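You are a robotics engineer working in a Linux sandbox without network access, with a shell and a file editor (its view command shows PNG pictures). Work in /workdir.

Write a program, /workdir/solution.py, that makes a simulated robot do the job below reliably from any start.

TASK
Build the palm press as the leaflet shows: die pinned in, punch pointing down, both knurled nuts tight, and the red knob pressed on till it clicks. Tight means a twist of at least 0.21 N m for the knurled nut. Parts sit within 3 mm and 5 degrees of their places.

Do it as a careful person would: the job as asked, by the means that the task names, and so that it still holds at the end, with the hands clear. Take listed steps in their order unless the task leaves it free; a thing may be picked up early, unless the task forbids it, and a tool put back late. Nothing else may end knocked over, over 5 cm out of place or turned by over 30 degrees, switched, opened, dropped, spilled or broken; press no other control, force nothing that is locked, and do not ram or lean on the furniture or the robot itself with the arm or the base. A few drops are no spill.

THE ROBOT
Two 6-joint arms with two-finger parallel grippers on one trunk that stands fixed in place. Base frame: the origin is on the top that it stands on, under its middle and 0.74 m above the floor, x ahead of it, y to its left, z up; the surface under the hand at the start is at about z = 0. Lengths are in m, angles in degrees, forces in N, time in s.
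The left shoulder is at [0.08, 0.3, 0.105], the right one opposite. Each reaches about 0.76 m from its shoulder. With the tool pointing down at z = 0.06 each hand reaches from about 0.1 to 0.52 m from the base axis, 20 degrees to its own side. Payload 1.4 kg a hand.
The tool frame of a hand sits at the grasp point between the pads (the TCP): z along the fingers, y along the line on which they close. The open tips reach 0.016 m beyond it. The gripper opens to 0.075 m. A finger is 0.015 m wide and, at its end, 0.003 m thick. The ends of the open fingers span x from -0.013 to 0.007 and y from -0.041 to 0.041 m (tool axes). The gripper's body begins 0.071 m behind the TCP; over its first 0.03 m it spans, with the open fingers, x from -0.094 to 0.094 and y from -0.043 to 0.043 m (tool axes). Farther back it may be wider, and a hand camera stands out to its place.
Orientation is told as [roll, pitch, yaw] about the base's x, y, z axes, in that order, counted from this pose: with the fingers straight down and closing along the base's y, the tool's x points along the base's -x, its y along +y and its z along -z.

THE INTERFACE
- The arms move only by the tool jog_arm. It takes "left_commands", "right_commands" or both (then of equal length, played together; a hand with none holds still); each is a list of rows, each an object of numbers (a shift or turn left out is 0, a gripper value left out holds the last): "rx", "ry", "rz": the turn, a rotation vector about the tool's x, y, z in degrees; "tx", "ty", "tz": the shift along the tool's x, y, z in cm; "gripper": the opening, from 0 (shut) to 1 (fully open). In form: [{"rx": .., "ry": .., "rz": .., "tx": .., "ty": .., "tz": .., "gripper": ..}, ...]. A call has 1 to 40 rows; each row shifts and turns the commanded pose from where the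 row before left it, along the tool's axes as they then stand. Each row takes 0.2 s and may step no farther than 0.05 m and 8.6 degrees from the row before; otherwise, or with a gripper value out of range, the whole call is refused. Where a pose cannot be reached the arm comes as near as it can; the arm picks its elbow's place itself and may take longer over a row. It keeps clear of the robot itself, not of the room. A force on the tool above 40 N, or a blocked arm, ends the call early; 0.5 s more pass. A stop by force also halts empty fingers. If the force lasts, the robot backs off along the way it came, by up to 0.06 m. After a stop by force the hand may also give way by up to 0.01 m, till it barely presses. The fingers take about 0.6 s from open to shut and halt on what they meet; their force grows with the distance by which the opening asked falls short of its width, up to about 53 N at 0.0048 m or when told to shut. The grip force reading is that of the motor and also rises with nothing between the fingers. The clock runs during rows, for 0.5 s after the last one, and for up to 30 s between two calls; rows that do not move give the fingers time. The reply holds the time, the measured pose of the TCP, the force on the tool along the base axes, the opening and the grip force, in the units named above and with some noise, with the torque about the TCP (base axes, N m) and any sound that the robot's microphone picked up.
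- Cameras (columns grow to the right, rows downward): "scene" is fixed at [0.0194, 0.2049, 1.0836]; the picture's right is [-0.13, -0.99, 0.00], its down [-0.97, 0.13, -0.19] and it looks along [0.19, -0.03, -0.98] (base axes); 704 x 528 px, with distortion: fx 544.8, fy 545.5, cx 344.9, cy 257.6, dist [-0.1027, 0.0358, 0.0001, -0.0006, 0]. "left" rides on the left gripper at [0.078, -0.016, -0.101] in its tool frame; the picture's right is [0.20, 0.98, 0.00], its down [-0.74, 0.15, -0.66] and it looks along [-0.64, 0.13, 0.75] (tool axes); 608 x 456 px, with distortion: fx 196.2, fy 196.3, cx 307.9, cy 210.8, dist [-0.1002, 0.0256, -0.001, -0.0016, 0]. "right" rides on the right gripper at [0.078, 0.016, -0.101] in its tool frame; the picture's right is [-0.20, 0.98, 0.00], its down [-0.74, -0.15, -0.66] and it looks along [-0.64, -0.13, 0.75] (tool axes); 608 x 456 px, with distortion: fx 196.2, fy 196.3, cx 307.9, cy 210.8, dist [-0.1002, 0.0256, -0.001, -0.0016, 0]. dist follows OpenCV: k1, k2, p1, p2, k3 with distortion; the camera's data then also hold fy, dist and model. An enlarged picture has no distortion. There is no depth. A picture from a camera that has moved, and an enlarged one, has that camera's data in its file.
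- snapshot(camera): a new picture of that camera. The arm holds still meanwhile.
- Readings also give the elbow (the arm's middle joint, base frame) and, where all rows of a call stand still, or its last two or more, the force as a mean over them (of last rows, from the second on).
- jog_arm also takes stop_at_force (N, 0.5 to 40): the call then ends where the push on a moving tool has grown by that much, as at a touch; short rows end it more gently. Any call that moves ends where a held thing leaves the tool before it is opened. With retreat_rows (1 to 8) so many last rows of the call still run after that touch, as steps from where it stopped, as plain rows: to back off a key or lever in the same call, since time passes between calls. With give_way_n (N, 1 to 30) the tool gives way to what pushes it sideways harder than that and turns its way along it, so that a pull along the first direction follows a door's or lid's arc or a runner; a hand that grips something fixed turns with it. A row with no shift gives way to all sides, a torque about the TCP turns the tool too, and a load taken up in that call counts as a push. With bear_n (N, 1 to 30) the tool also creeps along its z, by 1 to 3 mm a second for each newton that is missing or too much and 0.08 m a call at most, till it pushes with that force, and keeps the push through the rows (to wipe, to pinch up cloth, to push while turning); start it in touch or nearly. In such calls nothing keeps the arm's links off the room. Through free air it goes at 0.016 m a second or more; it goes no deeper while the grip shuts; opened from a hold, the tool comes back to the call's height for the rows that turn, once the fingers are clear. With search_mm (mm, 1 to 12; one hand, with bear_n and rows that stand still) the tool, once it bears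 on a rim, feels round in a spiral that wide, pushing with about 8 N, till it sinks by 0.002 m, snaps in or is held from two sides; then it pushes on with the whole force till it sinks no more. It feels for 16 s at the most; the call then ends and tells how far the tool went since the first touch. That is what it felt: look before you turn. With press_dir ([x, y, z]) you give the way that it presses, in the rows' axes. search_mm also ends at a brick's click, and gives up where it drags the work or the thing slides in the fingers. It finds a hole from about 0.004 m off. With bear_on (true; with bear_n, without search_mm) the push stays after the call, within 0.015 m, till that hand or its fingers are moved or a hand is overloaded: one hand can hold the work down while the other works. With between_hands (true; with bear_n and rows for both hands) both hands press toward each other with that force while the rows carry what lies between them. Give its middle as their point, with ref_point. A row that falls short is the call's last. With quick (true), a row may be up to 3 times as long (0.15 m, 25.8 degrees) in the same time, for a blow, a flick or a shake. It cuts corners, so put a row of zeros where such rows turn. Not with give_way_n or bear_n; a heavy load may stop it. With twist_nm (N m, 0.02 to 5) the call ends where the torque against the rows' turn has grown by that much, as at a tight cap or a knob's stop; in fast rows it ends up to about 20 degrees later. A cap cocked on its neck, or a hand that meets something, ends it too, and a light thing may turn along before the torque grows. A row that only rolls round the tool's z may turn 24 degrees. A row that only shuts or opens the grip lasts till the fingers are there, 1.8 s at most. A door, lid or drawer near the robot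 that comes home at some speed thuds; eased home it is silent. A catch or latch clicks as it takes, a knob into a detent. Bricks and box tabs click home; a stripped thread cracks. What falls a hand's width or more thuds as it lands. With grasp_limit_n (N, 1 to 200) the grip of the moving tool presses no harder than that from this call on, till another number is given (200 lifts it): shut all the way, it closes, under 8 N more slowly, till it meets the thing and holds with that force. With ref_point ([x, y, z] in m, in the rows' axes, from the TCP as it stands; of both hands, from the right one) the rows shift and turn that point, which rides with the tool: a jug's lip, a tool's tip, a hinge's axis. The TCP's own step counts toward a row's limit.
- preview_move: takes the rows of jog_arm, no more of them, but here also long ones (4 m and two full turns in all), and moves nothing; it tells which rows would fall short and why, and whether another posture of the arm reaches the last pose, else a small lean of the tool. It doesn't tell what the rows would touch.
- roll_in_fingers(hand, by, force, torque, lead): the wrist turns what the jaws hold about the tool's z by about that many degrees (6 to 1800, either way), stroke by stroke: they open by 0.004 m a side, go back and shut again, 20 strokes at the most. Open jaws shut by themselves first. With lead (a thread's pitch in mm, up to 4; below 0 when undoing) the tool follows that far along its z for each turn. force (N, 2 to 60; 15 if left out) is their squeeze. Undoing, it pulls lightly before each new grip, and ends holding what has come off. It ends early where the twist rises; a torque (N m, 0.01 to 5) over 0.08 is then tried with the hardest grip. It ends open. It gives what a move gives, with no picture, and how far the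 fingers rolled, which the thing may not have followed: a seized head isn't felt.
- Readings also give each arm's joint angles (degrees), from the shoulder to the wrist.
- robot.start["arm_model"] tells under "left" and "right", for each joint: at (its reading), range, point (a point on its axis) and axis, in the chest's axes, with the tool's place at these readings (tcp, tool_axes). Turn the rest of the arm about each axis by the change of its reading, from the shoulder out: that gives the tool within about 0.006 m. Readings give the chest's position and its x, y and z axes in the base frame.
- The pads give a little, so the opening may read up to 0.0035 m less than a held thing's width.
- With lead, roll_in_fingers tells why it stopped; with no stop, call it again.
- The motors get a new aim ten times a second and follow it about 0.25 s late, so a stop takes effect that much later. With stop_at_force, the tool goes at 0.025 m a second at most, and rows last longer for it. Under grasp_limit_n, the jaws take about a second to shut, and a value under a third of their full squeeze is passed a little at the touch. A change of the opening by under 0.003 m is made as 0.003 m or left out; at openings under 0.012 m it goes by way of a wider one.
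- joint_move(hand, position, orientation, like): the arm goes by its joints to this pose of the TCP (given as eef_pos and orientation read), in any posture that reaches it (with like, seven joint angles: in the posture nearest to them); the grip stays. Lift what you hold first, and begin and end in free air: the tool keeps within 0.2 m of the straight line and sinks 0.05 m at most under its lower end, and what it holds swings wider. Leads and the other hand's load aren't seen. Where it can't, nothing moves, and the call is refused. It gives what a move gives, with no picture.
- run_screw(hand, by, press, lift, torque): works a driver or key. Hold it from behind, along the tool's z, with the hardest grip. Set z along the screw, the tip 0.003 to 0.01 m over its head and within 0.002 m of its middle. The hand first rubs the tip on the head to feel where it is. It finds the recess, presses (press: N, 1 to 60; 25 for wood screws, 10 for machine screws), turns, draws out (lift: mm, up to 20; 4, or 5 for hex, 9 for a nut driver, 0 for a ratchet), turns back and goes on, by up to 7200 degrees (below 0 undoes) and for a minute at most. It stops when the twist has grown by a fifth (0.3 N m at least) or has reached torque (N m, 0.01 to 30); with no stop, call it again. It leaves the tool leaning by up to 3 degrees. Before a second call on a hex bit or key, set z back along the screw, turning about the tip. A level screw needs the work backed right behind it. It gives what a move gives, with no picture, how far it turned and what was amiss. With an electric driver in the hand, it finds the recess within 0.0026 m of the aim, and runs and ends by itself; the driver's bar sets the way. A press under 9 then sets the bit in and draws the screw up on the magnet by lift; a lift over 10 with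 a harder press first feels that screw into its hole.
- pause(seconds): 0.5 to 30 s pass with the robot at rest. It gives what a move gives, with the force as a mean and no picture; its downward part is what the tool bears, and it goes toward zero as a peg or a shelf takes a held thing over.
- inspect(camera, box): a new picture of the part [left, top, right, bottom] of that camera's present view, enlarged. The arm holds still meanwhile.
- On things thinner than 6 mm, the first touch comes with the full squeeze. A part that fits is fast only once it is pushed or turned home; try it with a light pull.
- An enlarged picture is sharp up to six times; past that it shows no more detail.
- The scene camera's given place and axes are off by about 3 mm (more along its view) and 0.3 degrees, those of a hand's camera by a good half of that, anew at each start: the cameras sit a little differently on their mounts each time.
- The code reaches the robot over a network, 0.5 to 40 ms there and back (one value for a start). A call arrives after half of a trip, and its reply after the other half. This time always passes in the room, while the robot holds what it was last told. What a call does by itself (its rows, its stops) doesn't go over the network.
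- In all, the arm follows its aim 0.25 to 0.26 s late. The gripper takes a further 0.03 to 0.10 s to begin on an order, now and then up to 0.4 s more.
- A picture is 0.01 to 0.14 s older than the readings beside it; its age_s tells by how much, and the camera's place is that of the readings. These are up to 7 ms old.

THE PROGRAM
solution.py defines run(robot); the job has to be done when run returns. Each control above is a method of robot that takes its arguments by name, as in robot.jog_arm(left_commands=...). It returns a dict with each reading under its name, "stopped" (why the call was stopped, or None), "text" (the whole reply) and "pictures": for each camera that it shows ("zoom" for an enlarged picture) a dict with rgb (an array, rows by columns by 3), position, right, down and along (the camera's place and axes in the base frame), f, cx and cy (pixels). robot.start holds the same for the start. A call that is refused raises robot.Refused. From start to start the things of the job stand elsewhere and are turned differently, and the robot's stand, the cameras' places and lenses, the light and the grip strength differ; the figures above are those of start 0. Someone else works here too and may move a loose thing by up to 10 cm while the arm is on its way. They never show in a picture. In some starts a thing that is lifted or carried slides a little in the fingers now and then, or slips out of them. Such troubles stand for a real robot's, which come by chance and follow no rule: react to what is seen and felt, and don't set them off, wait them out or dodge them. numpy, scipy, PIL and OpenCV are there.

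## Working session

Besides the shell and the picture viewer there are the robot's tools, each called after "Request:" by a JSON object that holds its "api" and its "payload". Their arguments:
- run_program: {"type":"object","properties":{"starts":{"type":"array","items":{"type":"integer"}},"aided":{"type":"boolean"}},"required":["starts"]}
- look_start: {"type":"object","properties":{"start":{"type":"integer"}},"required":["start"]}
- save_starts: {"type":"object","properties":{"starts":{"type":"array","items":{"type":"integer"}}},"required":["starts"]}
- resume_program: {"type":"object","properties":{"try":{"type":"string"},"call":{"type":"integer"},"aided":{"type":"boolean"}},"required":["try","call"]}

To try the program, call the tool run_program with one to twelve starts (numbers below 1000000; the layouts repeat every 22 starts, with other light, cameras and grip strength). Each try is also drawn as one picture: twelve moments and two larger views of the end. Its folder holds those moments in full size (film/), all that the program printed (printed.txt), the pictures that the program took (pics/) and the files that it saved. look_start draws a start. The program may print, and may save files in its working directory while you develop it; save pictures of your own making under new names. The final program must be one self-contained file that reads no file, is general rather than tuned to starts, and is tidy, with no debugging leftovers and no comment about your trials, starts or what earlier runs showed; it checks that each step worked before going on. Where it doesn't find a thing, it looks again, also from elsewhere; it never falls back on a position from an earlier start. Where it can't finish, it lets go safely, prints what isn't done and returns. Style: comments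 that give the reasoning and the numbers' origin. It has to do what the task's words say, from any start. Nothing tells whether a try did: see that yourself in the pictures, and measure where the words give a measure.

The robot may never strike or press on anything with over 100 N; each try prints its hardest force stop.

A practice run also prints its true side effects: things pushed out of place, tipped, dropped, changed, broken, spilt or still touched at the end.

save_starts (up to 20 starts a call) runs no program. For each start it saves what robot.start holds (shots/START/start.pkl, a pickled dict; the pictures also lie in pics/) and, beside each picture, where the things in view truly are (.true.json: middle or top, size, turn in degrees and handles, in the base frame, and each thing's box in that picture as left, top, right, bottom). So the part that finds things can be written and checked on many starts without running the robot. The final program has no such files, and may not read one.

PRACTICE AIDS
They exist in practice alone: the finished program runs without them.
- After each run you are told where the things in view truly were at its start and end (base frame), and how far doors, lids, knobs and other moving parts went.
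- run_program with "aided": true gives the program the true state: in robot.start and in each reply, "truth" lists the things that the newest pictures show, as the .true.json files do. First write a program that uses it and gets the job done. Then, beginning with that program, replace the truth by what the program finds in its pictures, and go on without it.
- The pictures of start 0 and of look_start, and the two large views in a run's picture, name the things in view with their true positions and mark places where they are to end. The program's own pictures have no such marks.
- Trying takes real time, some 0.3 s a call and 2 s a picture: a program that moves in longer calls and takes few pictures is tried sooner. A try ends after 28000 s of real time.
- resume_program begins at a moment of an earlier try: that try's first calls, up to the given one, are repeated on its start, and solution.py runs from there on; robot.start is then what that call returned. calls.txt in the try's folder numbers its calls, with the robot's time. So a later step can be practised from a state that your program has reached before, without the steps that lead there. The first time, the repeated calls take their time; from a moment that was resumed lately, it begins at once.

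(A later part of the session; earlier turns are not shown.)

View /workdir/view/m6.png

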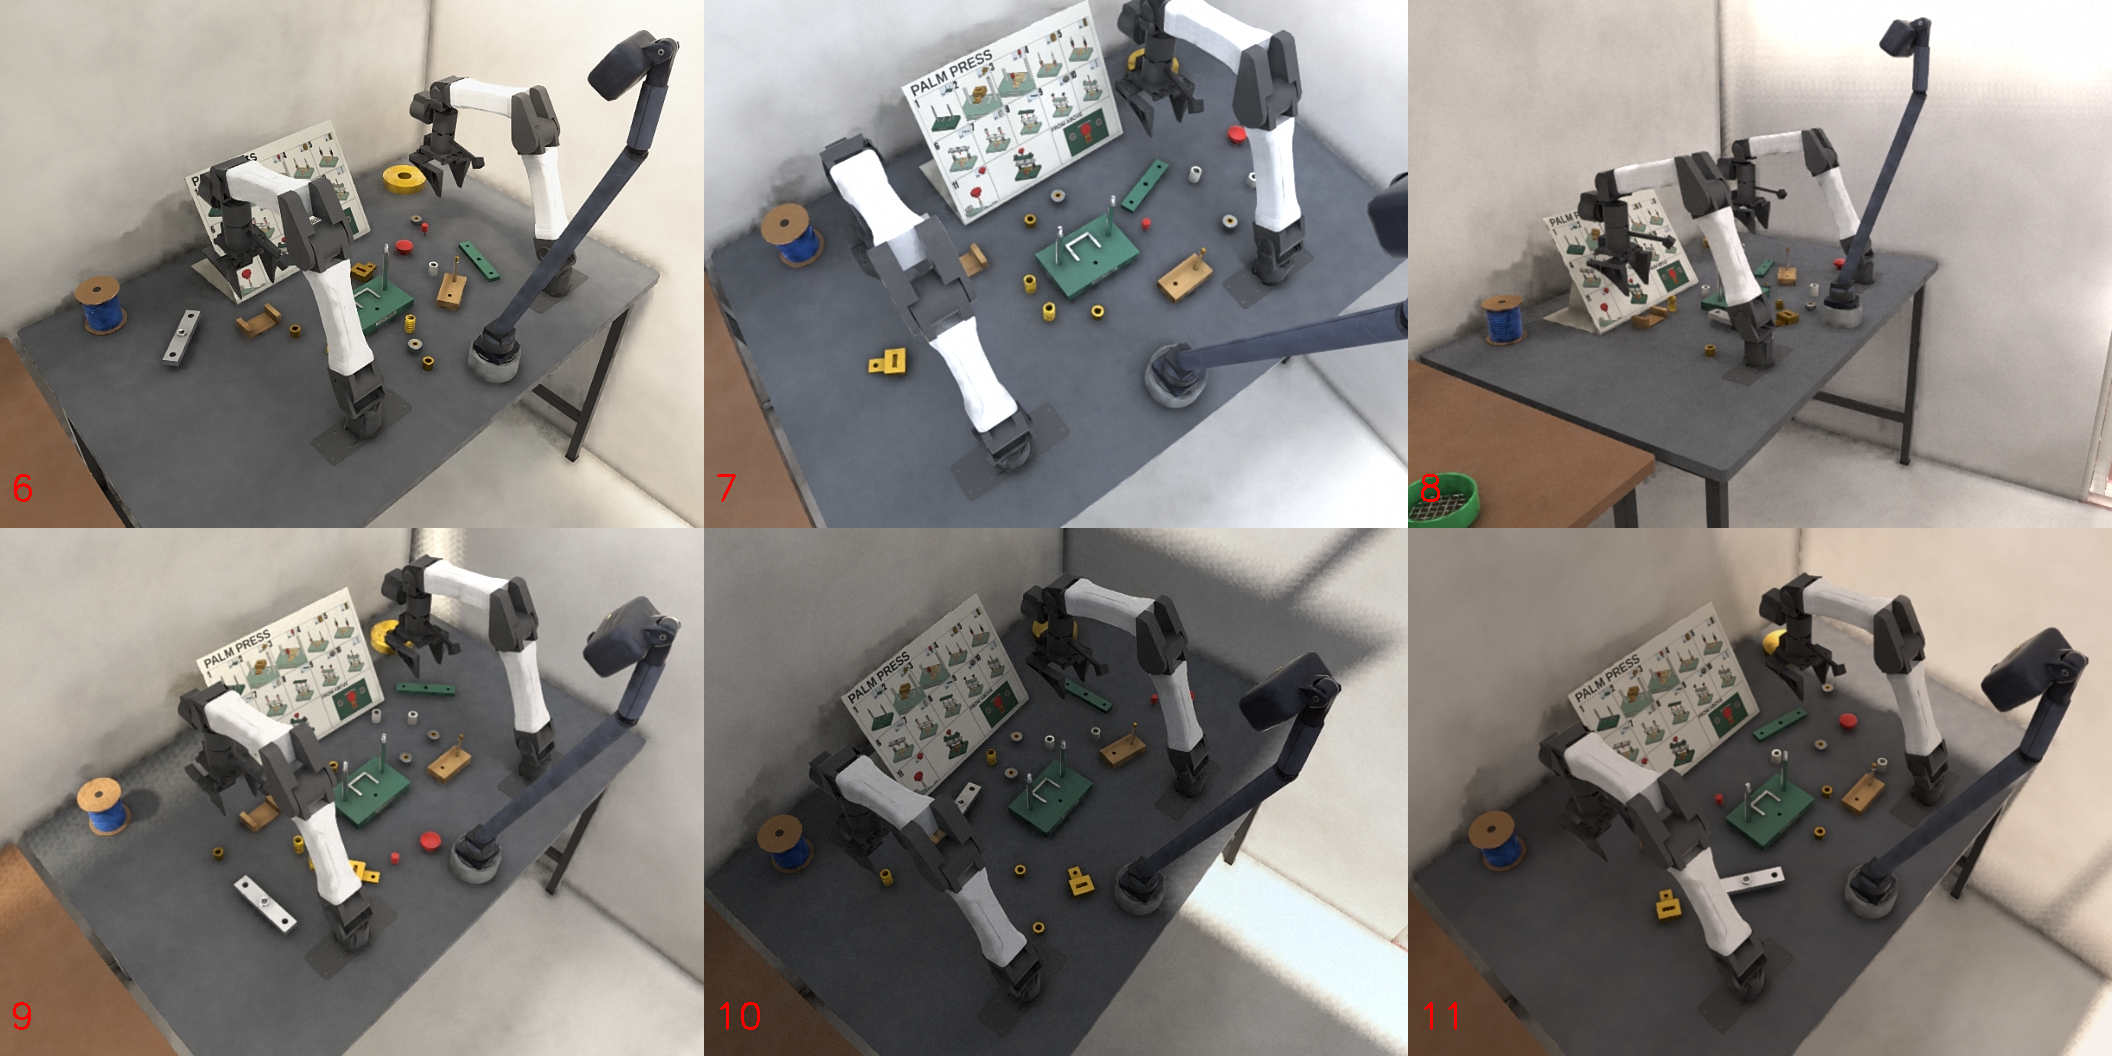

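View /workdir/view/m12.png

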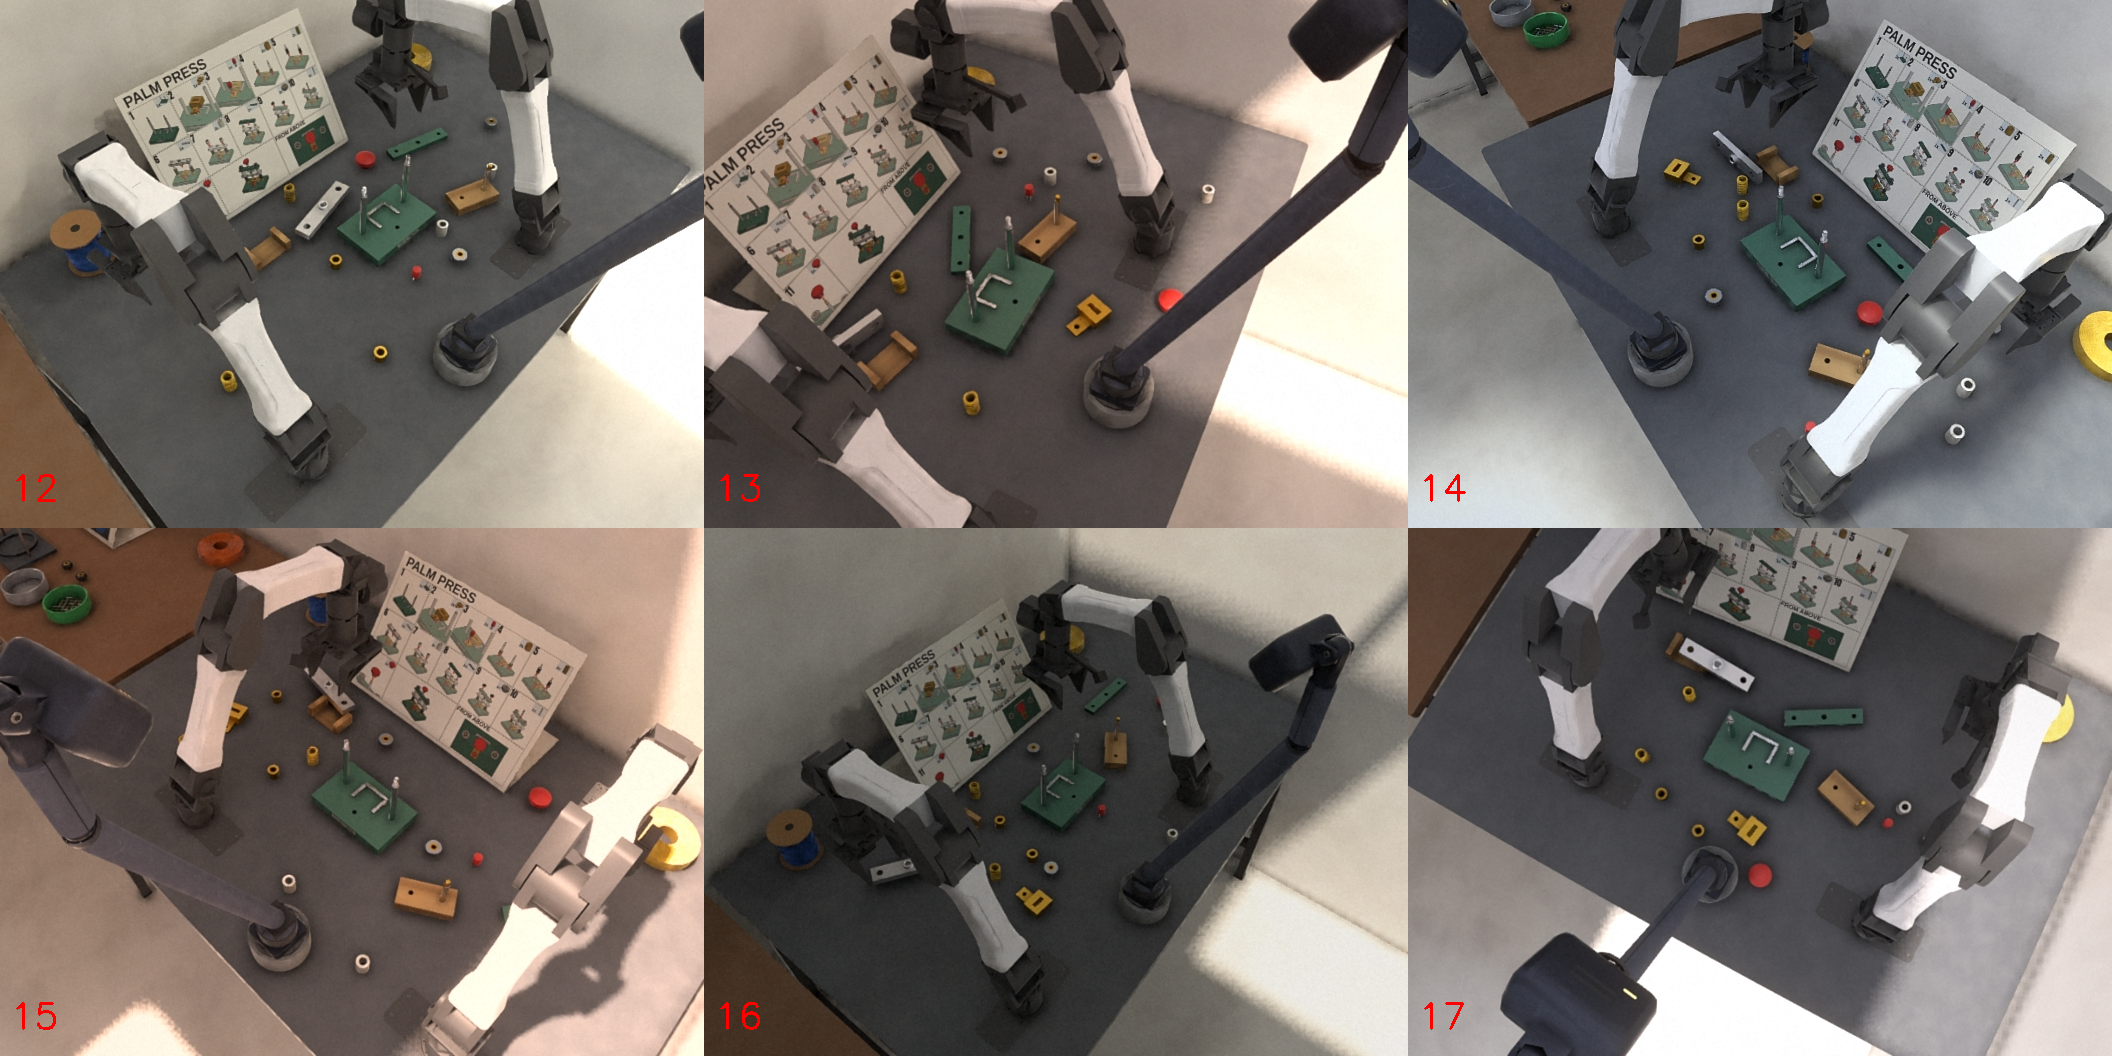

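View /workdir/view/m18.png

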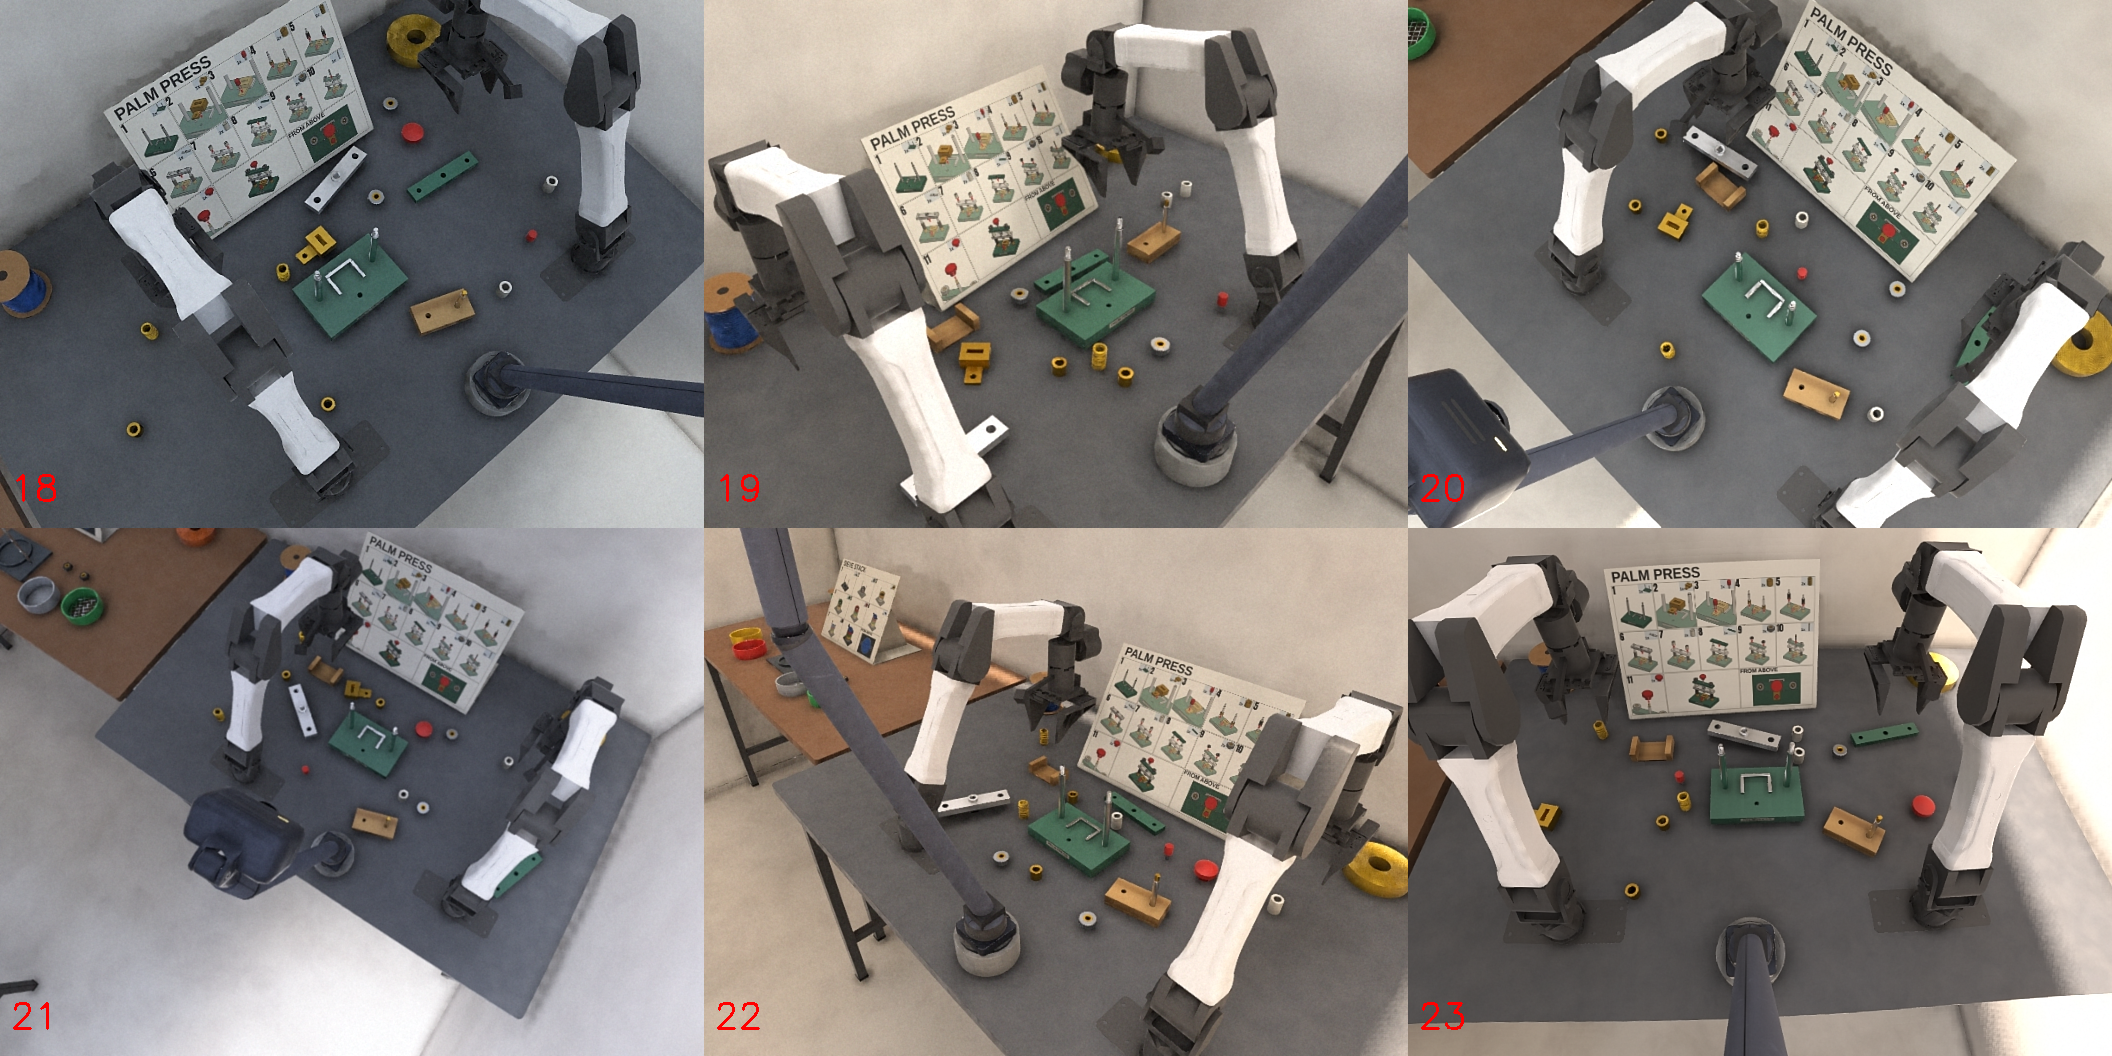

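```bash
cd /workdir; cat > dev/base.py <<'E'
import numpy as np, time, pickle, os
from scipy.spatial.transform import Rotation as Rot
R0=np.diag([-1.,1,-1])
def rpy2R(o): return Rot.from_euler('xyz',o,degrees=True).as_matrix()@R0
def R2rpy(R): return Rot.from_matrix(R@R0.T).as_euler('xyz',degrees=True)
class A:
    def __init__(s,robot,side):
        s.robot=robot;s.side=side;s.r=robot.start
        s.p,s.R=s.meas()
    def meas(s): return np.array(s.r[s.side+'_eef_pos']),rpy2R(s.r[s.side+'_orientation'])
    def rows(s,p,R,g=None,step=0.03,deg=7,hold=0):
        rv=Rot.from_matrix(s.R.T@R).as_rotvec()
        n=int(max(1,np.ceil(np.linalg.norm(p-s.p)/step),np.ceil(np.degrees(np.linalg.norm(rv))/deg)))
        rows=[];Rc=s.R.copy();d=(p-s.p)/n
        for i in range(n):
            t=Rc.T@d*100;r=np.degrees(rv/n)
            row=dict(tx=t[0],ty=t[1],tz=t[2],rx=r[0],ry=r[1],rz=r[2])
            row={k:float(v) for k,v in row.items()}
            if g is not None: row['gripper']=g
            rows.append(row);Rc=Rc@Rot.from_rotvec(rv/n).as_matrix()
        return rows+[{'tx':0.}]*hold
    def go(s,p,o,g=None,step=0.03,hold=0,quiet=False,**kw):
        p=np.array(p,float);R=rpy2R(o) if np.ndim(o)==1 else o
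        t=time.time()
        s.r=s.robot.jog_arm(**{s.side+'_commands':s.rows(p,R,g,step,hold=hold)},**kw)
        s.p,s.R=p,R
        mp,mR=s.meas()
        if not quiet: print(s.side,'t',s.r['t'],'cmd',p.round(4),'err mm',((mp-p)*1000).round(1),'deg',np.degrees(Rot.from_matrix(mR@R.T).as_rotvec()).round(1),'F',s.r[s.side+'_contact_force'],s.r['stopped'],'real %.1f'%(time.time()-t))
        return s.r
E
cat > solution.py <<'E'
import sys,os
sys.path.insert(0,'/workdir/dev')
print(os.getcwd(),os.listdir('.'))
from base import *
def run(robot):
    L=A(robot,'left')
    r=L.go([0.399,0.2945,0.22],[0,0,0])
    print(r['text']); print(list(r), list(r['pictures']))
    for i in range(3): L.go([0.399,0.2945,0.22],[0,0,0])
    for i in range(8): L.go([0.399-0.001*(i+1),0.2945,0.22],[0,0,0])
    for i in range(8): L.go([0.391,0.2945+0.001*(i+1),0.22],[0,0,0])
    for i in range(8): L.go([0.391,0.3025,0.22-0.001*(i+1)],[0,0,0])
    r=robot.preview_move(left_commands=[{'tx':-30}]); print(r)
    r=L.go([0.28,0.12,0.22],[0,0,-40])
    t=time.time();r=robot.snapshot(camera='left');print(time.time()-t,r['text'],list(r))
    t=time.time();r=robot.inspect(camera='left',box=[150,0,450,225]);print(time.time()-t,r['text'],list(r), r['truth'])
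    t=time.time();r=robot.pause(seconds=1);print(time.time()-t,r['text'],list(r))
E
```

```text
(no output)
```

Request:
{"api": "run_program", "payload": {"starts": [0], "aided": true}}

```text
start 0: the program ran to its end; ended at 25 s after 33 calls; force stops 0; side effects: pp base is still touched; picture: runs/004_start0/film.png
truly, at the start (base frame, m): brass die middle [0.212, 0.49, 0.01], turned 134.0 degrees; red die pin middle [0.373, -0.069, 0.018], turned -87.0 degrees; ram plate middle [0.198, 0.298, 0.019], turned 155.0 degrees; green crosshead middle [0.432, 0.061, 0.006], turned -96.0 degrees; push rod middle [0.246, -0.13, 0.049], turned -77.0 degrees; brass collar middle [0.164, 0.068, 0.01], turned 163.0 degrees; yellow press spring middle [0.494, 0.399, 0.02], turned -162.0 degrees; white spacer middle [0.402, -0.275, 0.014], turned -38.0 degrees; brass collar middle [0.374, 0.182, 0.01], turned -120.0 degrees; yellow press spring middle [0.261, 0.212, 0.02], turned -46.0 degrees; white spacer middle [0.377, 0.061, 0.014], turned 76.0 degrees; red palm knob middle [0.383, -0.146, 0.015], turned 59.0 degrees; knurled nut middle [0.141, 0.139, 0.009], turned 172.0 degrees; knurled nut middle [0.149, -0.073, 0.009], turned 158.0 degrees; wooden rest middle [0.405, 0.29, 0.012], turned -90.0 degrees; press base middle [0.285, 0.08, 0.074], turned -90.0 degrees
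truly, at the end (base frame, m): brass die middle [0.212, 0.49, 0.01], turned 134.0 degrees; red die pin middle [0.373, -0.069, 0.018], turned -87.0 degrees; ram plate middle [0.198, 0.298, 0.019], turned 155.0 degrees; green crosshead middle [0.432, 0.061, 0.006], turned -96.0 degrees; push rod middle [0.246, -0.13, 0.049], turned -77.0 degrees; brass collar middle [0.164, 0.068, 0.01], turned 163.0 degrees; yellow press spring middle [0.494, 0.399, 0.02], turned -162.0 degrees; white spacer middle [0.402, -0.275, 0.014], turned -38.0 degrees; brass collar middle [0.374, 0.182, 0.01], turned -120.0 degrees; yellow press spring middle [0.261, 0.212, 0.02], turned -46.0 degrees; white spacer middle [0.377, 0.061, 0.014], turned 76.0 degrees; red palm knob middle [0.383, -0.146, 0.015], turned 59.0 degrees; knurled nut middle [0.141, 0.139, 0.009], turned 172.0 degrees; knurled nut middle [0.149, -0.073, 0.009], turned 158.0 degrees; press base middle [0.285, 0.08, 0.074], turned -90.0 degrees; wooden rest middle [0.405, 0.29, 0.012], turned -90.0 degrees
': [0.0, 0.04]}, {'name': 'white spacer', 'centre': [0.402, -0.275, 0.014], 'size': [0.022, 0.021, 0.028], 'yaw': -38.0, 'tilt': 0, 'foot_top_z': [0.0, 0.028]}, {'name': 'brass collar', 'centre': [0.374, 0.182, 0.01], 'size': [0.022, 0.021, 0.02], 'yaw': -120.0, 'tilt': 0, 'foot_top_z': [0.0, 0.02]}, {'name': 'yellow press spring', 'centre': [0.261, 0.212, 0.02], 'size': [0.021, 0.02, 0.04], 'yaw': -46.0, 'tilt': 0, 'foot_top_z': [0.0, 0.04]}, {'name': 'white spacer', 'centre': [0.377, 0.061, 0.014], 'size': [0.022, 0.021, 0.028], 'yaw': 76.0, 'tilt': 0, 'foot_top_z': [0.0, 0.028]}, {'name': 'red palm knob', 'centre': [0.383, -0.146, 0.015], 'size': [0.042, 0.042, 0.03], 'yaw': 59.0, 'tilt': 0, 'foot_top_z': [0.0, 0.03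]}, {'name': 'knurled nut', 'centre': [0.141, 0.139, 0.009], 'size': [0.029, 0.028, 0.018], 'yaw': 172.0, 'tilt': 0, 'foot_top_z': [0.0, 0.018]}, {'name': 'knurled nut', 'centre': [0.149, -0.073, 0.009], 'size': [0.029, 0.028, 0.018], 'yaw': 158.0, 'tilt': 0, 'foot_top_z': [0.0, 0.018]}, {'name': 'press base', 'centre': [0.285, 0.08, 0.074], 'size': [0.17, 0.11, 0.148], 'yaw': -90.0, 'tilt': 0, 'foot_top_z': [0.0, 0.148]}, {'name': 'wooden rest', 'centre': [0.405, 0.29, 0.012], 'size': [0.084, 0.048, 0.024], 'yaw': -90.0, 'tilt': 0, 'foot_top_z': [0.0, 0.024]}]
0.615626335144043 t: 24.8
left_eef_pos: [0.3178, 0.1632, 0.1611]
left_orientation: [13.0, -0.5, -38.8]
left_contact_force: [9.4, 10.2, 2.8]
left_mean force: [10.17, 10.31, 1.88]
left_torque: [0.06, -0.08, 0.16]
left_finger_gap: 0.0737
left_grip_force: 0.1
left_joint angles: [35.7, 12.7, 0.0, 83.1, 83.0, 102.9, -3.2]
left_elbow: [0.123, 0.254, 0.3629]
right_eef_pos: [0.3966, -0.2945, 0.1292]
right_orientation: [0.5, 1.5, -0.1]
right_contact_force: [-0.1, -0.3, 0.0]
right_mean force: [0.2, -0.09, -0.06]
right_torque: [0.01, 0.03, 0.01]
right_finger_gap: 0.0751
right_grip_force: 0.0
right_joint angles: [0.6, 26.1, 0.0, 71.7, 83.7, 89.5, 0.7]
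right_elbow: [0.1959, -0.2989, 0.342]
chest position: [0.0, 0.0001, 0.1049]
chest axes: [[1.0, 0.0, 0.0], [0.0, 1.0, 0.0], [0.0, 0.0, 1.0]] ['stopped', 'text', 't', 'left_eef_pos', 'left_orientation', 'left_contact_force', 'left_mean force', 'left_torque', 'left_finger_gap', 'left_grip_force', 'left_joint angles', 'left_elbow', 'right_eef_pos', 'right_orientation', 'right_contact_force', 'right_mean force', 'right_torque', 'right_finger_gap', 'right_grip_force', 'right_joint angles', 'right_elbow', 'chest position', 'chest axes', 'truth', 'pictures']
```

```bash
cd /workdir; cut -c1-260 runs/004_start0/printed.txt | grep -v -E '^(right_|chest|left_)' | head -70; ls runs/004_start0/pics | head -30;  ls runs/004_start0/pics | wc -l
```

```text
/workdir/runs/004_start0 ['.link', 'solution.py', 'printed.txt', 'pics']
left t 1.0 cmd [0.399  0.2945 0.22  ] err mm [  1.7   0.  -65.5] deg [-0.6 -1.4 -0. ] F [-1.4, -0.9, -1.4] None real 0.3
t: 1.0
left hand out of reach, approached as far as the arm can: row 2 (row 2: joint 4 at its end (1 is at the shoulder); short by 0.016 m and 0.0 degrees)
left joints allow a turn about the tool's z of: [120.0, -120.0]
['stopped', 'text', 't', 'left_eef_pos', 'left_orientation', 'left_contact_force', 'left_torque', 'left_finger_gap', 'left_grip_force', 'left_joint angles', 'left_elbow', 'left hand out of reach, approached as far as the arm can', 'right_eef_pos', 'right_orien
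left t 1.7 cmd [0.399  0.2945 0.22  ] err mm [  2.   -0.4 -65.6] deg [-0.6 -1.5 -0. ] F [-1.8, 0.0, -0.9] None real 0.2
left t 2.4 cmd [0.399  0.2945 0.22  ] err mm [  2.   -0.4 -65.6] deg [-0.6 -1.5 -0. ] F [-2.5, 0.2, -0.8] None real 0.2
left t 3.2 cmd [0.399  0.2945 0.22  ] err mm [  2.   -0.4 -65.7] deg [-0.6 -1.5 -0. ] F [-2.4, 0.3, -0.4] None real 0.2
left t 3.9 cmd [0.398  0.2945 0.22  ] err mm [  2.9  -0.5 -65.5] deg [-0.6 -1.4 -0. ] F [-2.0, -0.1, -1.2] None real 0.2
left t 4.7 cmd [0.397  0.2945 0.22  ] err mm [  4.   -0.5 -65.6] deg [-0.6 -1.4 -0. ] F [-2.1, 0.1, -1.3] None real 0.2
left t 5.4 cmd [0.396  0.2945 0.22  ] err mm [  5.   -0.5 -65.5] deg [-0.6 -1.5 -0. ] F [1.1, -0.2, 1.1] None real 0.2
left t 6.1 cmd [0.395  0.2945 0.22  ] err mm [  5.5  -0.5 -66.2] deg [-0.6 -1.3 -0. ] F [3.5, 0.2, 0.4] None real 0.4
left t 6.9 cmd [0.394  0.2945 0.22  ] err mm [  5.8  -0.4 -66.9] deg [-0.6 -1.  -0. ] F [3.6, 0.1, 1.3] None real 0.2
left t 7.6 cmd [0.393  0.2945 0.22  ] err mm [  5.8  -1.2 -67.9] deg [-0.6 -0.8 -0.1] F [4.1, -0.3, 2.1] None real 0.2
left t 8.3 cmd [0.392  0.2945 0.22  ] err mm [  4.1   0.1 -70.2] deg [-0.6  0.   0. ] F [-0.7, -0.9, -2.9] None real 0.2
left t 9.1 cmd [0.391  0.2945 0.22  ] err mm [  4.4  -0.6 -70.1] deg [-0.6  0.   0. ] F [5.8, 0.2, 1.6] None real 0.2
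left t 9.8 cmd [0.391  0.2955 0.22  ] err mm [  4.   -1.1 -70.6] deg [-0.6  0.1  0.1] F [3.4, -0.2, 0.1] None real 0.2
left t 10.6 cmd [0.391  0.2965 0.22  ] err mm [  3.9  -1.6 -70.7] deg [-0.6  0.2  0.1] F [-0.3, -0.9, -0.9] None real 0.2
left t 11.3 cmd [0.391  0.2975 0.22  ] err mm [  3.7  -2.2 -70.3] deg [-0.6  0.1  0.1] F [3.7, 0.2, 1.0] None real 0.4
left t 12.1 cmd [0.391  0.2985 0.22  ] err mm [  3.6  -2.4 -70.3] deg [-0.6  0.1  0.1] F [5.3, -0.5, 2.0] None real 0.2
left t 12.8 cmd [0.391  0.2995 0.22  ] err mm [  3.3  -2.1 -70.4] deg [-0.6  0.1  0.2] F [3.1, -0.6, 0.0] None real 0.2
left t 13.5 cmd [0.391  0.3005 0.22  ] err mm [  3.6  -1.9 -70.5] deg [-0.6  0.1  0.2] F [2.9, -0.7, 0.9] None real 0.2
left t 14.3 cmd [0.391  0.3015 0.22  ] err mm [  3.3  -1.8 -70.2] deg [-0.6  0.1  0.2] F [5.6, -0.5, 2.5] None real 0.2
left t 15.0 cmd [0.391  0.3025 0.22  ] err mm [  3.2  -2.7 -70.7] deg [-0.6  0.2  0.2] F [4.9, -0.4, 2.8] None real 0.2
left t 15.7 cmd [0.391  0.3025 0.219 ] err mm [  3.1  -2.7 -69.6] deg [-0.6  0.2  0.2] F [5.2, -0.4, 1.9] None real 0.2
left t 16.5 cmd [0.391  0.3025 0.218 ] err mm [  1.4  -2.6 -70.1] deg [-0.6  0.6  0.2] F [6.2, -0.6, 1.6] None real 0.4
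left t 17.2 cmd [0.391  0.3025 0.217 ] err mm [  1.3  -2.6 -69.3] deg [-0.6  0.6  0.2] F [5.7, -0.6, 1.4] None real 0.2
left t 18.0 cmd [0.391  0.3025 0.216 ] err mm [  0.   -2.7 -69.8] deg [-0.6  1.   0.2] F [6.4, -0.2, 2.1] None real 0.2
left t 18.7 cmd [0.391  0.3025 0.215 ] err mm [  0.1  -2.  -68.9] deg [-0.6  1.   0.2] F [3.0, -0.1, -0.1] None real 0.2
left t 19.4 cmd [0.391  0.3025 0.214 ] err mm [ -0.8  -1.9 -69.3] deg [-0.6  1.1  0.2] F [8.2, -0.5, 3.0] None real 0.2
left t 20.2 cmd [0.391  0.3025 0.213 ] err mm [ -0.3  -1.9 -68.6] deg [-0.6  1.   0.2] F [5.9, -0.4, 2.2] None real 0.2
left t 20.9 cmd [0.391  0.3025 0.212 ] err mm [ -1.   -2.9 -69.4] deg [-0.6  1.2  0.1] F [1.3, -0.5, 0.0] None real 0.2
{'stopped': None, 'text': 'left hand would fall short: row 1 (row 1: joint 4 at its end (1 is at the shoulder); short by 0.276 m and 0.0 degrees; no clear posture reaches the last pose from here)', 'left hand would fall short': 'row 1 (row 1: joint 4 at its en
left t 23.2 cmd [0.28 0.12 0.22] err mm [ 37.9  43.2 -58.9] deg [ 9.7 -8.7  1.6] F [13.0, 7.2, 2.5] None real 0.8
0.46309709548950195 taken ['stopped', 'text', 'taken', 'truth', 'pictures']
0.3739461898803711 1.83 times; it has an f, cx and cy of its own ['stopped', 'text', '1.83 times; it has an f, cx and cy of its own', 'truth', 'pictures'] [{'name': 'brass die', 'centre': [0.212, 0.49, 0.01], 'size': [0.044, 0.068, 0.02], 'yaw': 134.0, 'tilt':
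0.615626335144043 t: 24.8
000_left.json
000_left.png
000_right.json
000_right.png
000_scene.json
000_scene.png
035_left.json
035_left.png
036_zoom.json
036_zoom.png
10
```

View /workdir/runs/004_start0/film.png

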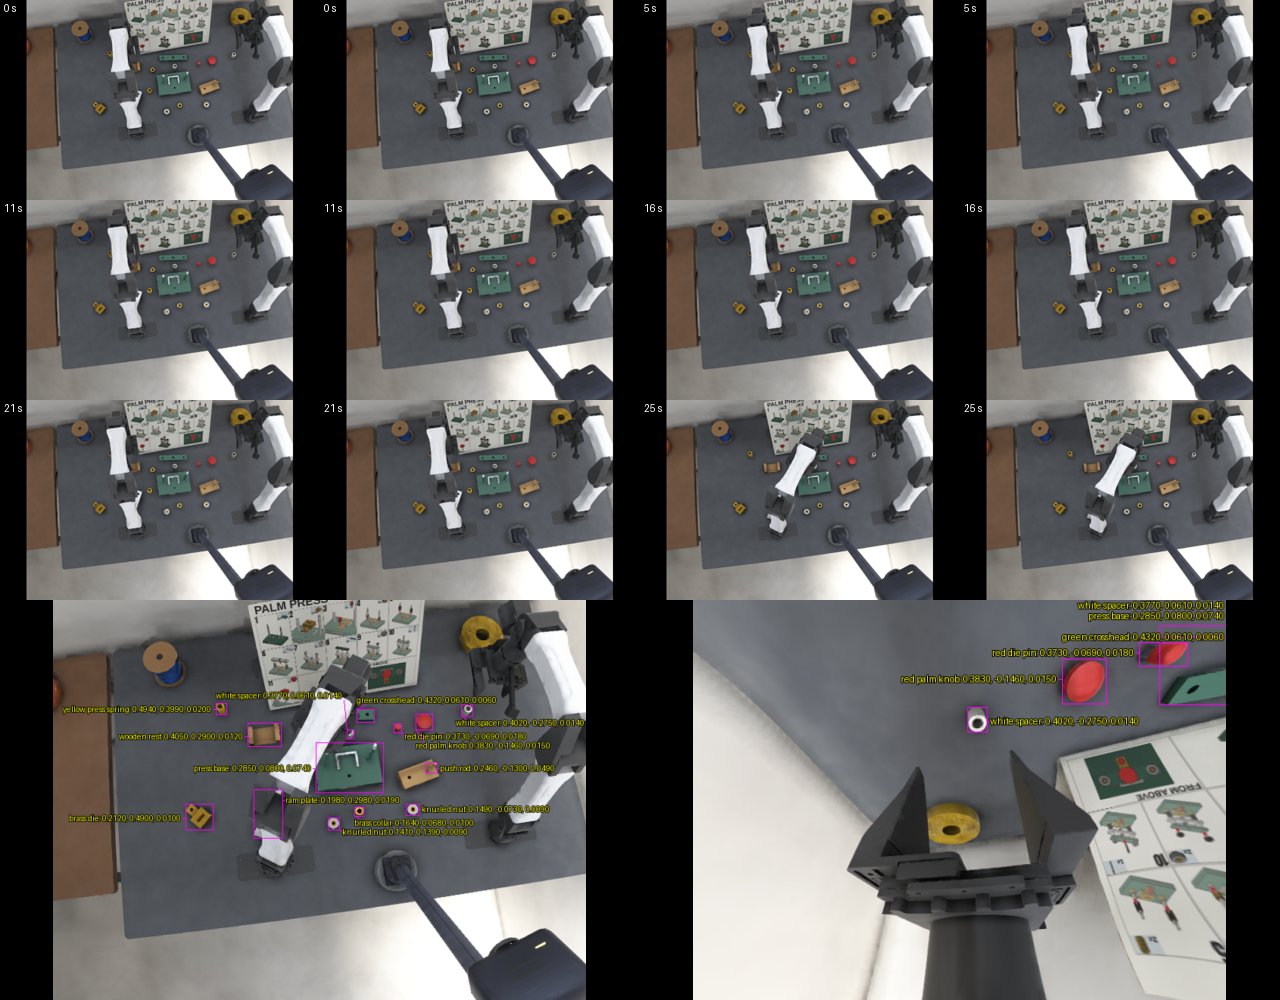

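```bash
cd /workdir; cat > dev/kin0.py <<'E'
import pickle,numpy as np
from scipy.spatial.transform import Rotation as Rot
np.set_printoptions(precision=4,suppress=True,linewidth=200)
def fk_model(m,q,chest):
    R=np.eye(3);t=np.zeros(3);pts=[];ax=[]
    for a,p,u,qq in zip(m['at'],m['point'],m['axis'],q):
        p=np.array(p);u=np.array(u,float)
        pts.append(R@p+t+chest);ax.append(R@u)
        if not u.any(): continue
        Q=Rot.from_rotvec(u/np.linalg.norm(u)*np.radians(qq-a)).as_matrix()
        t=t+R@(p-Q@p);R=R@Q
    return R@np.array(m['tcp'])+t+chest,R@np.array(m['tool_axes']).T,np.array(pts),np.array(ax)
if __name__=='__main__':
  for i in (0,1,6,17):
    s=pickle.load(open(f'shots/{i}/start.pkl','rb'))
    for side in('left','right'):
        p,R,pts,ax=fk_model(s['arm_model'][side],[0,0,0,90,90,90,0],np.array([0,0,0.105]))
        print(i,side,p,R.ravel());
        if i<2:print(np.hstack([pts,ax]))
  s=pickle.load(open(f'shots/0/start.pkl','rb'))
  print(fk_model(s['arm_model']['left'],[35.7, 12.7, 0.0, 83.1, 83.0, 102.9, -3.2],np.array([0,0,0.105]))[0],[0.3178, 0.1632, 0.1611])
E
python3 dev/kin0.py; grep -n "joints allow\|out of reach" runs/004_start0/printed.txt | cut -c1-250; cat runs/004_start0/calls.txt | tail -5
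```

```text
0 left [0.281  0.3001 0.1887] [-1.     -0.      0.0001 -0.0001  1.      0.0001 -0.0001  0.0001 -1.    ]
[[ 0.06    0.3     0.0641  0.      0.     -1.    ]
 [ 0.08    0.3     0.105  -0.0001  1.      0.    ]
 [ 0.08    0.3     0.105   0.      0.      0.    ]
 [ 0.08    0.2999  0.3691 -0.0001  1.     -0.    ]
 [ 0.3249  0.3     0.429  -0.0001  1.     -0.    ]
 [ 0.3644  0.3     0.355   1.0001  0.0001  0.0001]
 [ 0.325   0.3     0.3197 -0.0001 -0.0001  1.    ]]
0 right [ 0.2809 -0.3     0.1887] [-1.      0.0002  0.0001  0.0002  1.      0.      0.      0.0001 -1.    ]
[[ 0.06   -0.3     0.0641  0.      0.      1.    ]
 [ 0.08   -0.3     0.105   0.0001  1.      0.    ]
 [ 0.08   -0.3     0.105   0.      0.      0.    ]
 [ 0.0799 -0.3     0.369   0.0001  1.      0.    ]
 [ 0.3249 -0.3     0.429   0.0001  1.      0.    ]
 [ 0.3645 -0.3001  0.3551 -1.      0.0001  0.    ]
 [ 0.3249 -0.3     0.3197  0.0001  0.     -1.    ]]
1 left [0.2809 0.3    0.1888] [-1.     -0.     -0.0001  0.      1.     -0.0001  0.     -0.     -1.    ]
[[ 0.06    0.3     0.0641  0.      0.     -1.    ]
 [ 0.08    0.3     0.105  -0.      1.      0.    ]
 [ 0.08    0.3     0.105   0.      0.      0.    ]
 [ 0.08    0.3     0.369  -0.      1.      0.    ]
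 [ 0.325   0.3     0.429  -0.      1.      0.    ]
 [ 0.3645  0.3     0.355   1.      0.     -0.    ]
 [ 0.3249  0.3     0.3197  0.0001  0.0001  1.    ]]
1 right [ 0.2809 -0.2999  0.1887] [-1.     -0.     -0.0002  0.      1.      0.0001  0.0002  0.     -1.    ]
[[ 0.06   -0.3     0.0641  0.      0.      1.    ]
 [ 0.08   -0.3     0.105  -0.      1.      0.    ]
 [ 0.08   -0.3     0.105   0.      0.      0.    ]
 [ 0.08   -0.3     0.3691 -0.      1.      0.    ]
 [ 0.325  -0.3     0.429  -0.      1.     -0.    ]
 [ 0.3645 -0.3     0.355  -1.     -0.      0.0002]
 [ 0.325  -0.3     0.3197 -0.0002  0.0001 -1.    ]]
6 left [0.281  0.3    0.1887] [-1.      0.0001  0.      0.0001  1.     -0.      0.0001  0.     -1.    ]
6 right [ 0.281  -0.3     0.1888] [-1.     -0.0001  0.0002 -0.0001  1.     -0.     -0.0002 -0.     -1.    ]
17 left [0.281  0.3    0.1887] [-1.      0.     -0.0001  0.      1.     -0.0001  0.0001 -0.     -1.    ]
17 right [ 0.2809 -0.3     0.1887] [-1.      0.     -0.0001  0.      1.      0.      0.0001  0.0001 -1.    ]
[0.3176 0.1636 0.1611] [0.3178, 0.1632, 0.1611]
12:left hand out of reach, approached as far as the arm can: row 2 (row 2: joint 4 at its end (1 is at the shoulder); short by 0.016 m and 0.0 degrees)
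21:left joints allow a turn about the tool's z of: [120.0, -120.0]
24:['stopped', 'text', 't', 'left_eef_pos', 'left_orientation', 'left_contact_force', 'left_torque', 'left_finger_gap', 'left_grip_force', 'left_joint angles', 'left_elbow', 'left hand out of reach, approached as far as the arm can', 'right_eef_pos',
29 21.0 s preview_move
30 23.2 s jog_arm
31 23.2 s snapshot
32 23.3 s inspect
33 24.8 s pause
```

View /workdir/runs/004_start0/pics/035_left.png

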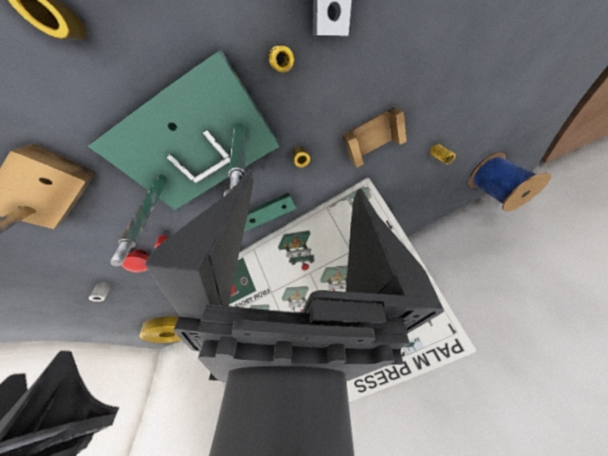

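```bash
cd /workdir; cat > dev/kin.py <<'E'
import numpy as np
from scipy.spatial.transform import Rotation as Rot
R0=np.diag([-1.,1,-1])
def Rx(a): c,s=np.cos(a),np.sin(a); return np.array([[1,0,0],[0,c,-s],[0,s,c]])
def Ry(a): c,s=np.cos(a),np.sin(a); return np.array([[c,0,s],[0,1,0],[-s,0,c]])
def Rz(a): c,s=np.cos(a),np.sin(a); return np.array([[c,-s,0],[s,c,0],[0,0,1]])
SG={'left':1,'right':-1}
LO=np.radians([-148,-88,2,-88,2,-118]);HI=np.radians([173,118,175,88,178,118])
def fk(side,q,pts=False):
    s=SG[side];a2=q[1];a3=a2+q[2]-np.pi/2;a4=a3+q[3]-np.pi/2
    Z=Rz(-s*q[0]);b=np.array([.06,.3*s,.105])
    S=b+Z@[.02,0,0];E=S+Z@Ry(a2)@[0,0,.264];J=E+Z@Ry(a3)@[.245,0,.06];W=J+Z@Ry(a4)@[0,0,-.074]
    R=Z@Ry(a4)@Rx(s*(q[4]-np.pi/2))@Rz(s*q[5])@R0
    p=W+R@[.044,0,.1663]
    return (p,R,np.array([S,E,J,W])) if pts else (p,R)
def ik(side,p,R):
    s=SG[side];W=p-R@[.044,0,.1663];d=W-[.06,.3*s,.105]
    psi=np.arctan2(d[1],d[0]);M=Rz(-psi)@R@R0
    a4,b,c=Rot.from_matrix(M).as_euler('YXZ')
    x=np.hypot(d[0],d[1])-.02+.074*np.sin(a4);z=d[2]+.074*np.cos(a4)
    L1,L2=.264,np.hypot(.245,.06);D=np.hypot(x,z)
    k=(L1*L1+D*D-L2*L2)/(2*L1*D)
    if abs(k)>1: return None
    a2=np.arctan2(x,z)-np.arccos(k)
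    ex,ez=x-L1*np.sin(a2),z-L1*np.cos(a2)
    a3=np.arctan2(.06,.245)-np.arctan2(ez,ex)
    return np.array([-s*psi,a2,a3-a2+np.pi/2,a4-a3+np.pi/2,s*b+np.pi/2,s*c])
def margin(side,p,R):
    q=ik(side,p,R)
    return -99 if q is None else np.degrees(min((q-LO).min(),(HI-q).min()))
def tool(yaw,tilt):
    "yaw: heading (deg) of the way the camera looks; tilt: fingers lean that way"
    return Rz(np.radians(yaw))@Ry(-np.radians(tilt))@R0
def q_of(r,side):
    return np.radians(np.delete(r[side+'_joint angles'],2))
if __name__=='__main__':
    np.set_printoptions(precision=4,suppress=True,linewidth=200)
    q=np.radians([35.7, 12.7, 83.1, 83.0, 102.9, -3.2]);p,R=fk('left',q);print(p,np.degrees(ik('left',p,R)))
    q=np.radians([0.5, 26.1, 71.7, 83.7, 89.5, 0.7]);p,R=fk('right',q);print(p,np.degrees(ik('right',p,R)))
    for tilt in (-20,-10,0,10,20,30,45):
      for dy in (0,45,90):
        out=[]
        for r in np.arange(.05,.66,.05):
            zs=[z for z in np.arange(0,.5,.005) if margin('left',np.array([.06+r,.3,z]),tool(dy,tilt))>1]
            out.append('%3d-%3d'%(zs[0]*1000,zs[-1]*1000) if zs else '   -   ')
        print('%3d %2d'%(tilt,dy),' '.join(out))
    print('      ',' '.join('%7.2f'%r for r in np.arange(.05,.66,.05)))
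E
python3 dev/kin.py
cat > dev/meas.py <<'E'
import json,numpy as np,cv2
def cam(path):
    c=json.load(open(path[:-4]+'.json'));return c
def ray(c,u,v):
    return np.array(c['right'])*(u-c['cx'])/c['f']+np.array(c['down'])*(v-c['cy'])/c['f']+np.array(c['along'])
def at(c,u,v,z):
    d=ray(c,u,v);p=np.array(c['position']);return p+d*(z-p[2])/d[2]
E
python3 - <<'E'
import sys;sys.path.insert(0,'/workdir/dev')
from meas import *
np.set_printoptions(precision=1,suppress=True)
c=cam('/workdir/runs/003_start0/pics/008_zoom.png')
P=[at(c,u,v,.016) for u,v in[(57,143),(557,80),(610,395),(100,463)]];m=np.mean(P,0);print(m*1000,(P-m)*1000)
for n,u,v,z in[('post',154,256,.016),('post',497,212,.016),('hole',343,343,.016),('tip',165,146,.148),('tip',553,97,.148),('fence',235,170,.022),('f',399,150,.022),('f',237,186,.022),('f',250,293,.022),('f',266,291,.022),('f',403,272,.022),('f',421,270,.022)]: print(n,(at(c,u,v,z)-m)*1000)
E
```

```text
[0.3176 0.1635 0.1611] [ 35.7  12.7  83.1  83.  102.9  -3.2]
[ 0.3967 -0.2951  0.1292] [ 0.5 26.1 71.7 83.7 89.5  0.7]
-20  0   0- 95   0-110   0-115   0-110   0- 95   0- 65   0- 20    -       -       -       -       -       -   
-20 45   0- 95   0-115   0-125   0-125   0-115   0- 95   0- 65   0-  5    -       -       -       -       -   
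-20 90   0- 85   0-110   0-140   0-155   0-165   0-165   0-155   0-130   0- 95   0- 15    -       -       -   
-10  0   0-100   0-125   0-140   0-140   0-135   0-115   0- 85   0- 35    -       -       -       -       -   
-10 45   0-100   0-125   0-140   0-150   0-145   0-130   0-110   0- 65    -       -       -       -       -   
-10 90   0- 85   0-120   0-145   0-165   0-170   0-170   0-160   0-135   0- 95   0- 25    -       -       -   
  0  0   0-110   0-140   0-165   0-170   0-170   0-160   0-140   0-105   0- 45    -       -       -       -   
  0 45   0-100   0-135   0-160   0-170   0-175   0-165   0-145   0-115   0- 65    -       -       -       -   
  0 90   0- 80   0-120   0-150   0-165   0-175   0-170   0-160   0-135   0-100   0- 30    -       -       -   
 10  0   0-115   0-160   0-190   0-205   0-210   0-210   0-195   0-170   0-125   0- 45    -       -       -   
 10 45   0-100   0-150   0-180   0-195   0-200   0-195   0-185   0-160   0-120   0- 45    -       -       -   
 10 90   0- 65   0-115   0-145   0-165   0-170   0-170   0-155   0-135   0- 95   0- 30    -       -       -   
 20  0   0-125   0-185   0-220   0-245   0-255   0-255   0-245   0-225   0-190   0-135   0- 25    -       -   
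 20 45   0- 80   0-155   0-195   0-215   0-225   0-230   0-220   0-200   0-165   0-110    -       -       -   
 20 90   0- 35   0- 95   0-130   0-155   0-160   0-160   0-150   0-130   0- 90   0- 25    -       -       -   
 30  0  30-140   0-215   0-260   0-285   0-300   0-300   0-295   0-280   0-250   0-200   0-130   0- 10    -   
 30 45   0- 10   0-140   0-200   0-235   0-250   0-260   0-255   0-240   0-210   0-160   0- 75    -       -   
 30 90    -       -      0-110   0-135   0-150   0-150   0-140   0-120   0- 80   0- 15    -       -       -   
 45  0    -     65-280   0-325   0-355   0-370   0-375   0-370   0-355   0-330   0-290   0-240   0-170   0- 60
 45 45    -      0- 65   0-180   0-255   0-290   0-305   0-310   0-300   0-275   0-235   0-170   0- 75    -   
 45 90    -       -       -       -      0-115   0-120   0-110   0- 90   0- 55    -       -       -       -   
          0.05    0.10    0.15    0.20    0.25    0.30    0.35    0.40    0.45    0.50    0.55    0.60    0.65
[292.5  77.7  16. ] [[ 56.   85.9   0. ]
 [ 55.6 -86.2   0. ]
 [-55.5 -86.1   0. ]
 [-56.   86.3   0. ]]
post [12.3 58.7  0. ]
post [ 12.2 -58.5   0. ]
hole [-26.   -0.1   0. ]
tip [ 10.1  59.3 132. ]
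tip [  9.9 -57.8 132. ]
fence [36.8 27.8  6. ]
f [ 36.4 -28.1   6. ]
f [31.1 28.   6. ]
f [-6.3 28.9  6. ]
f [-6.3 23.5  6. ]
f [ -5.9 -23.    6. ]
f [ -6.  -29.1   6. ]
```

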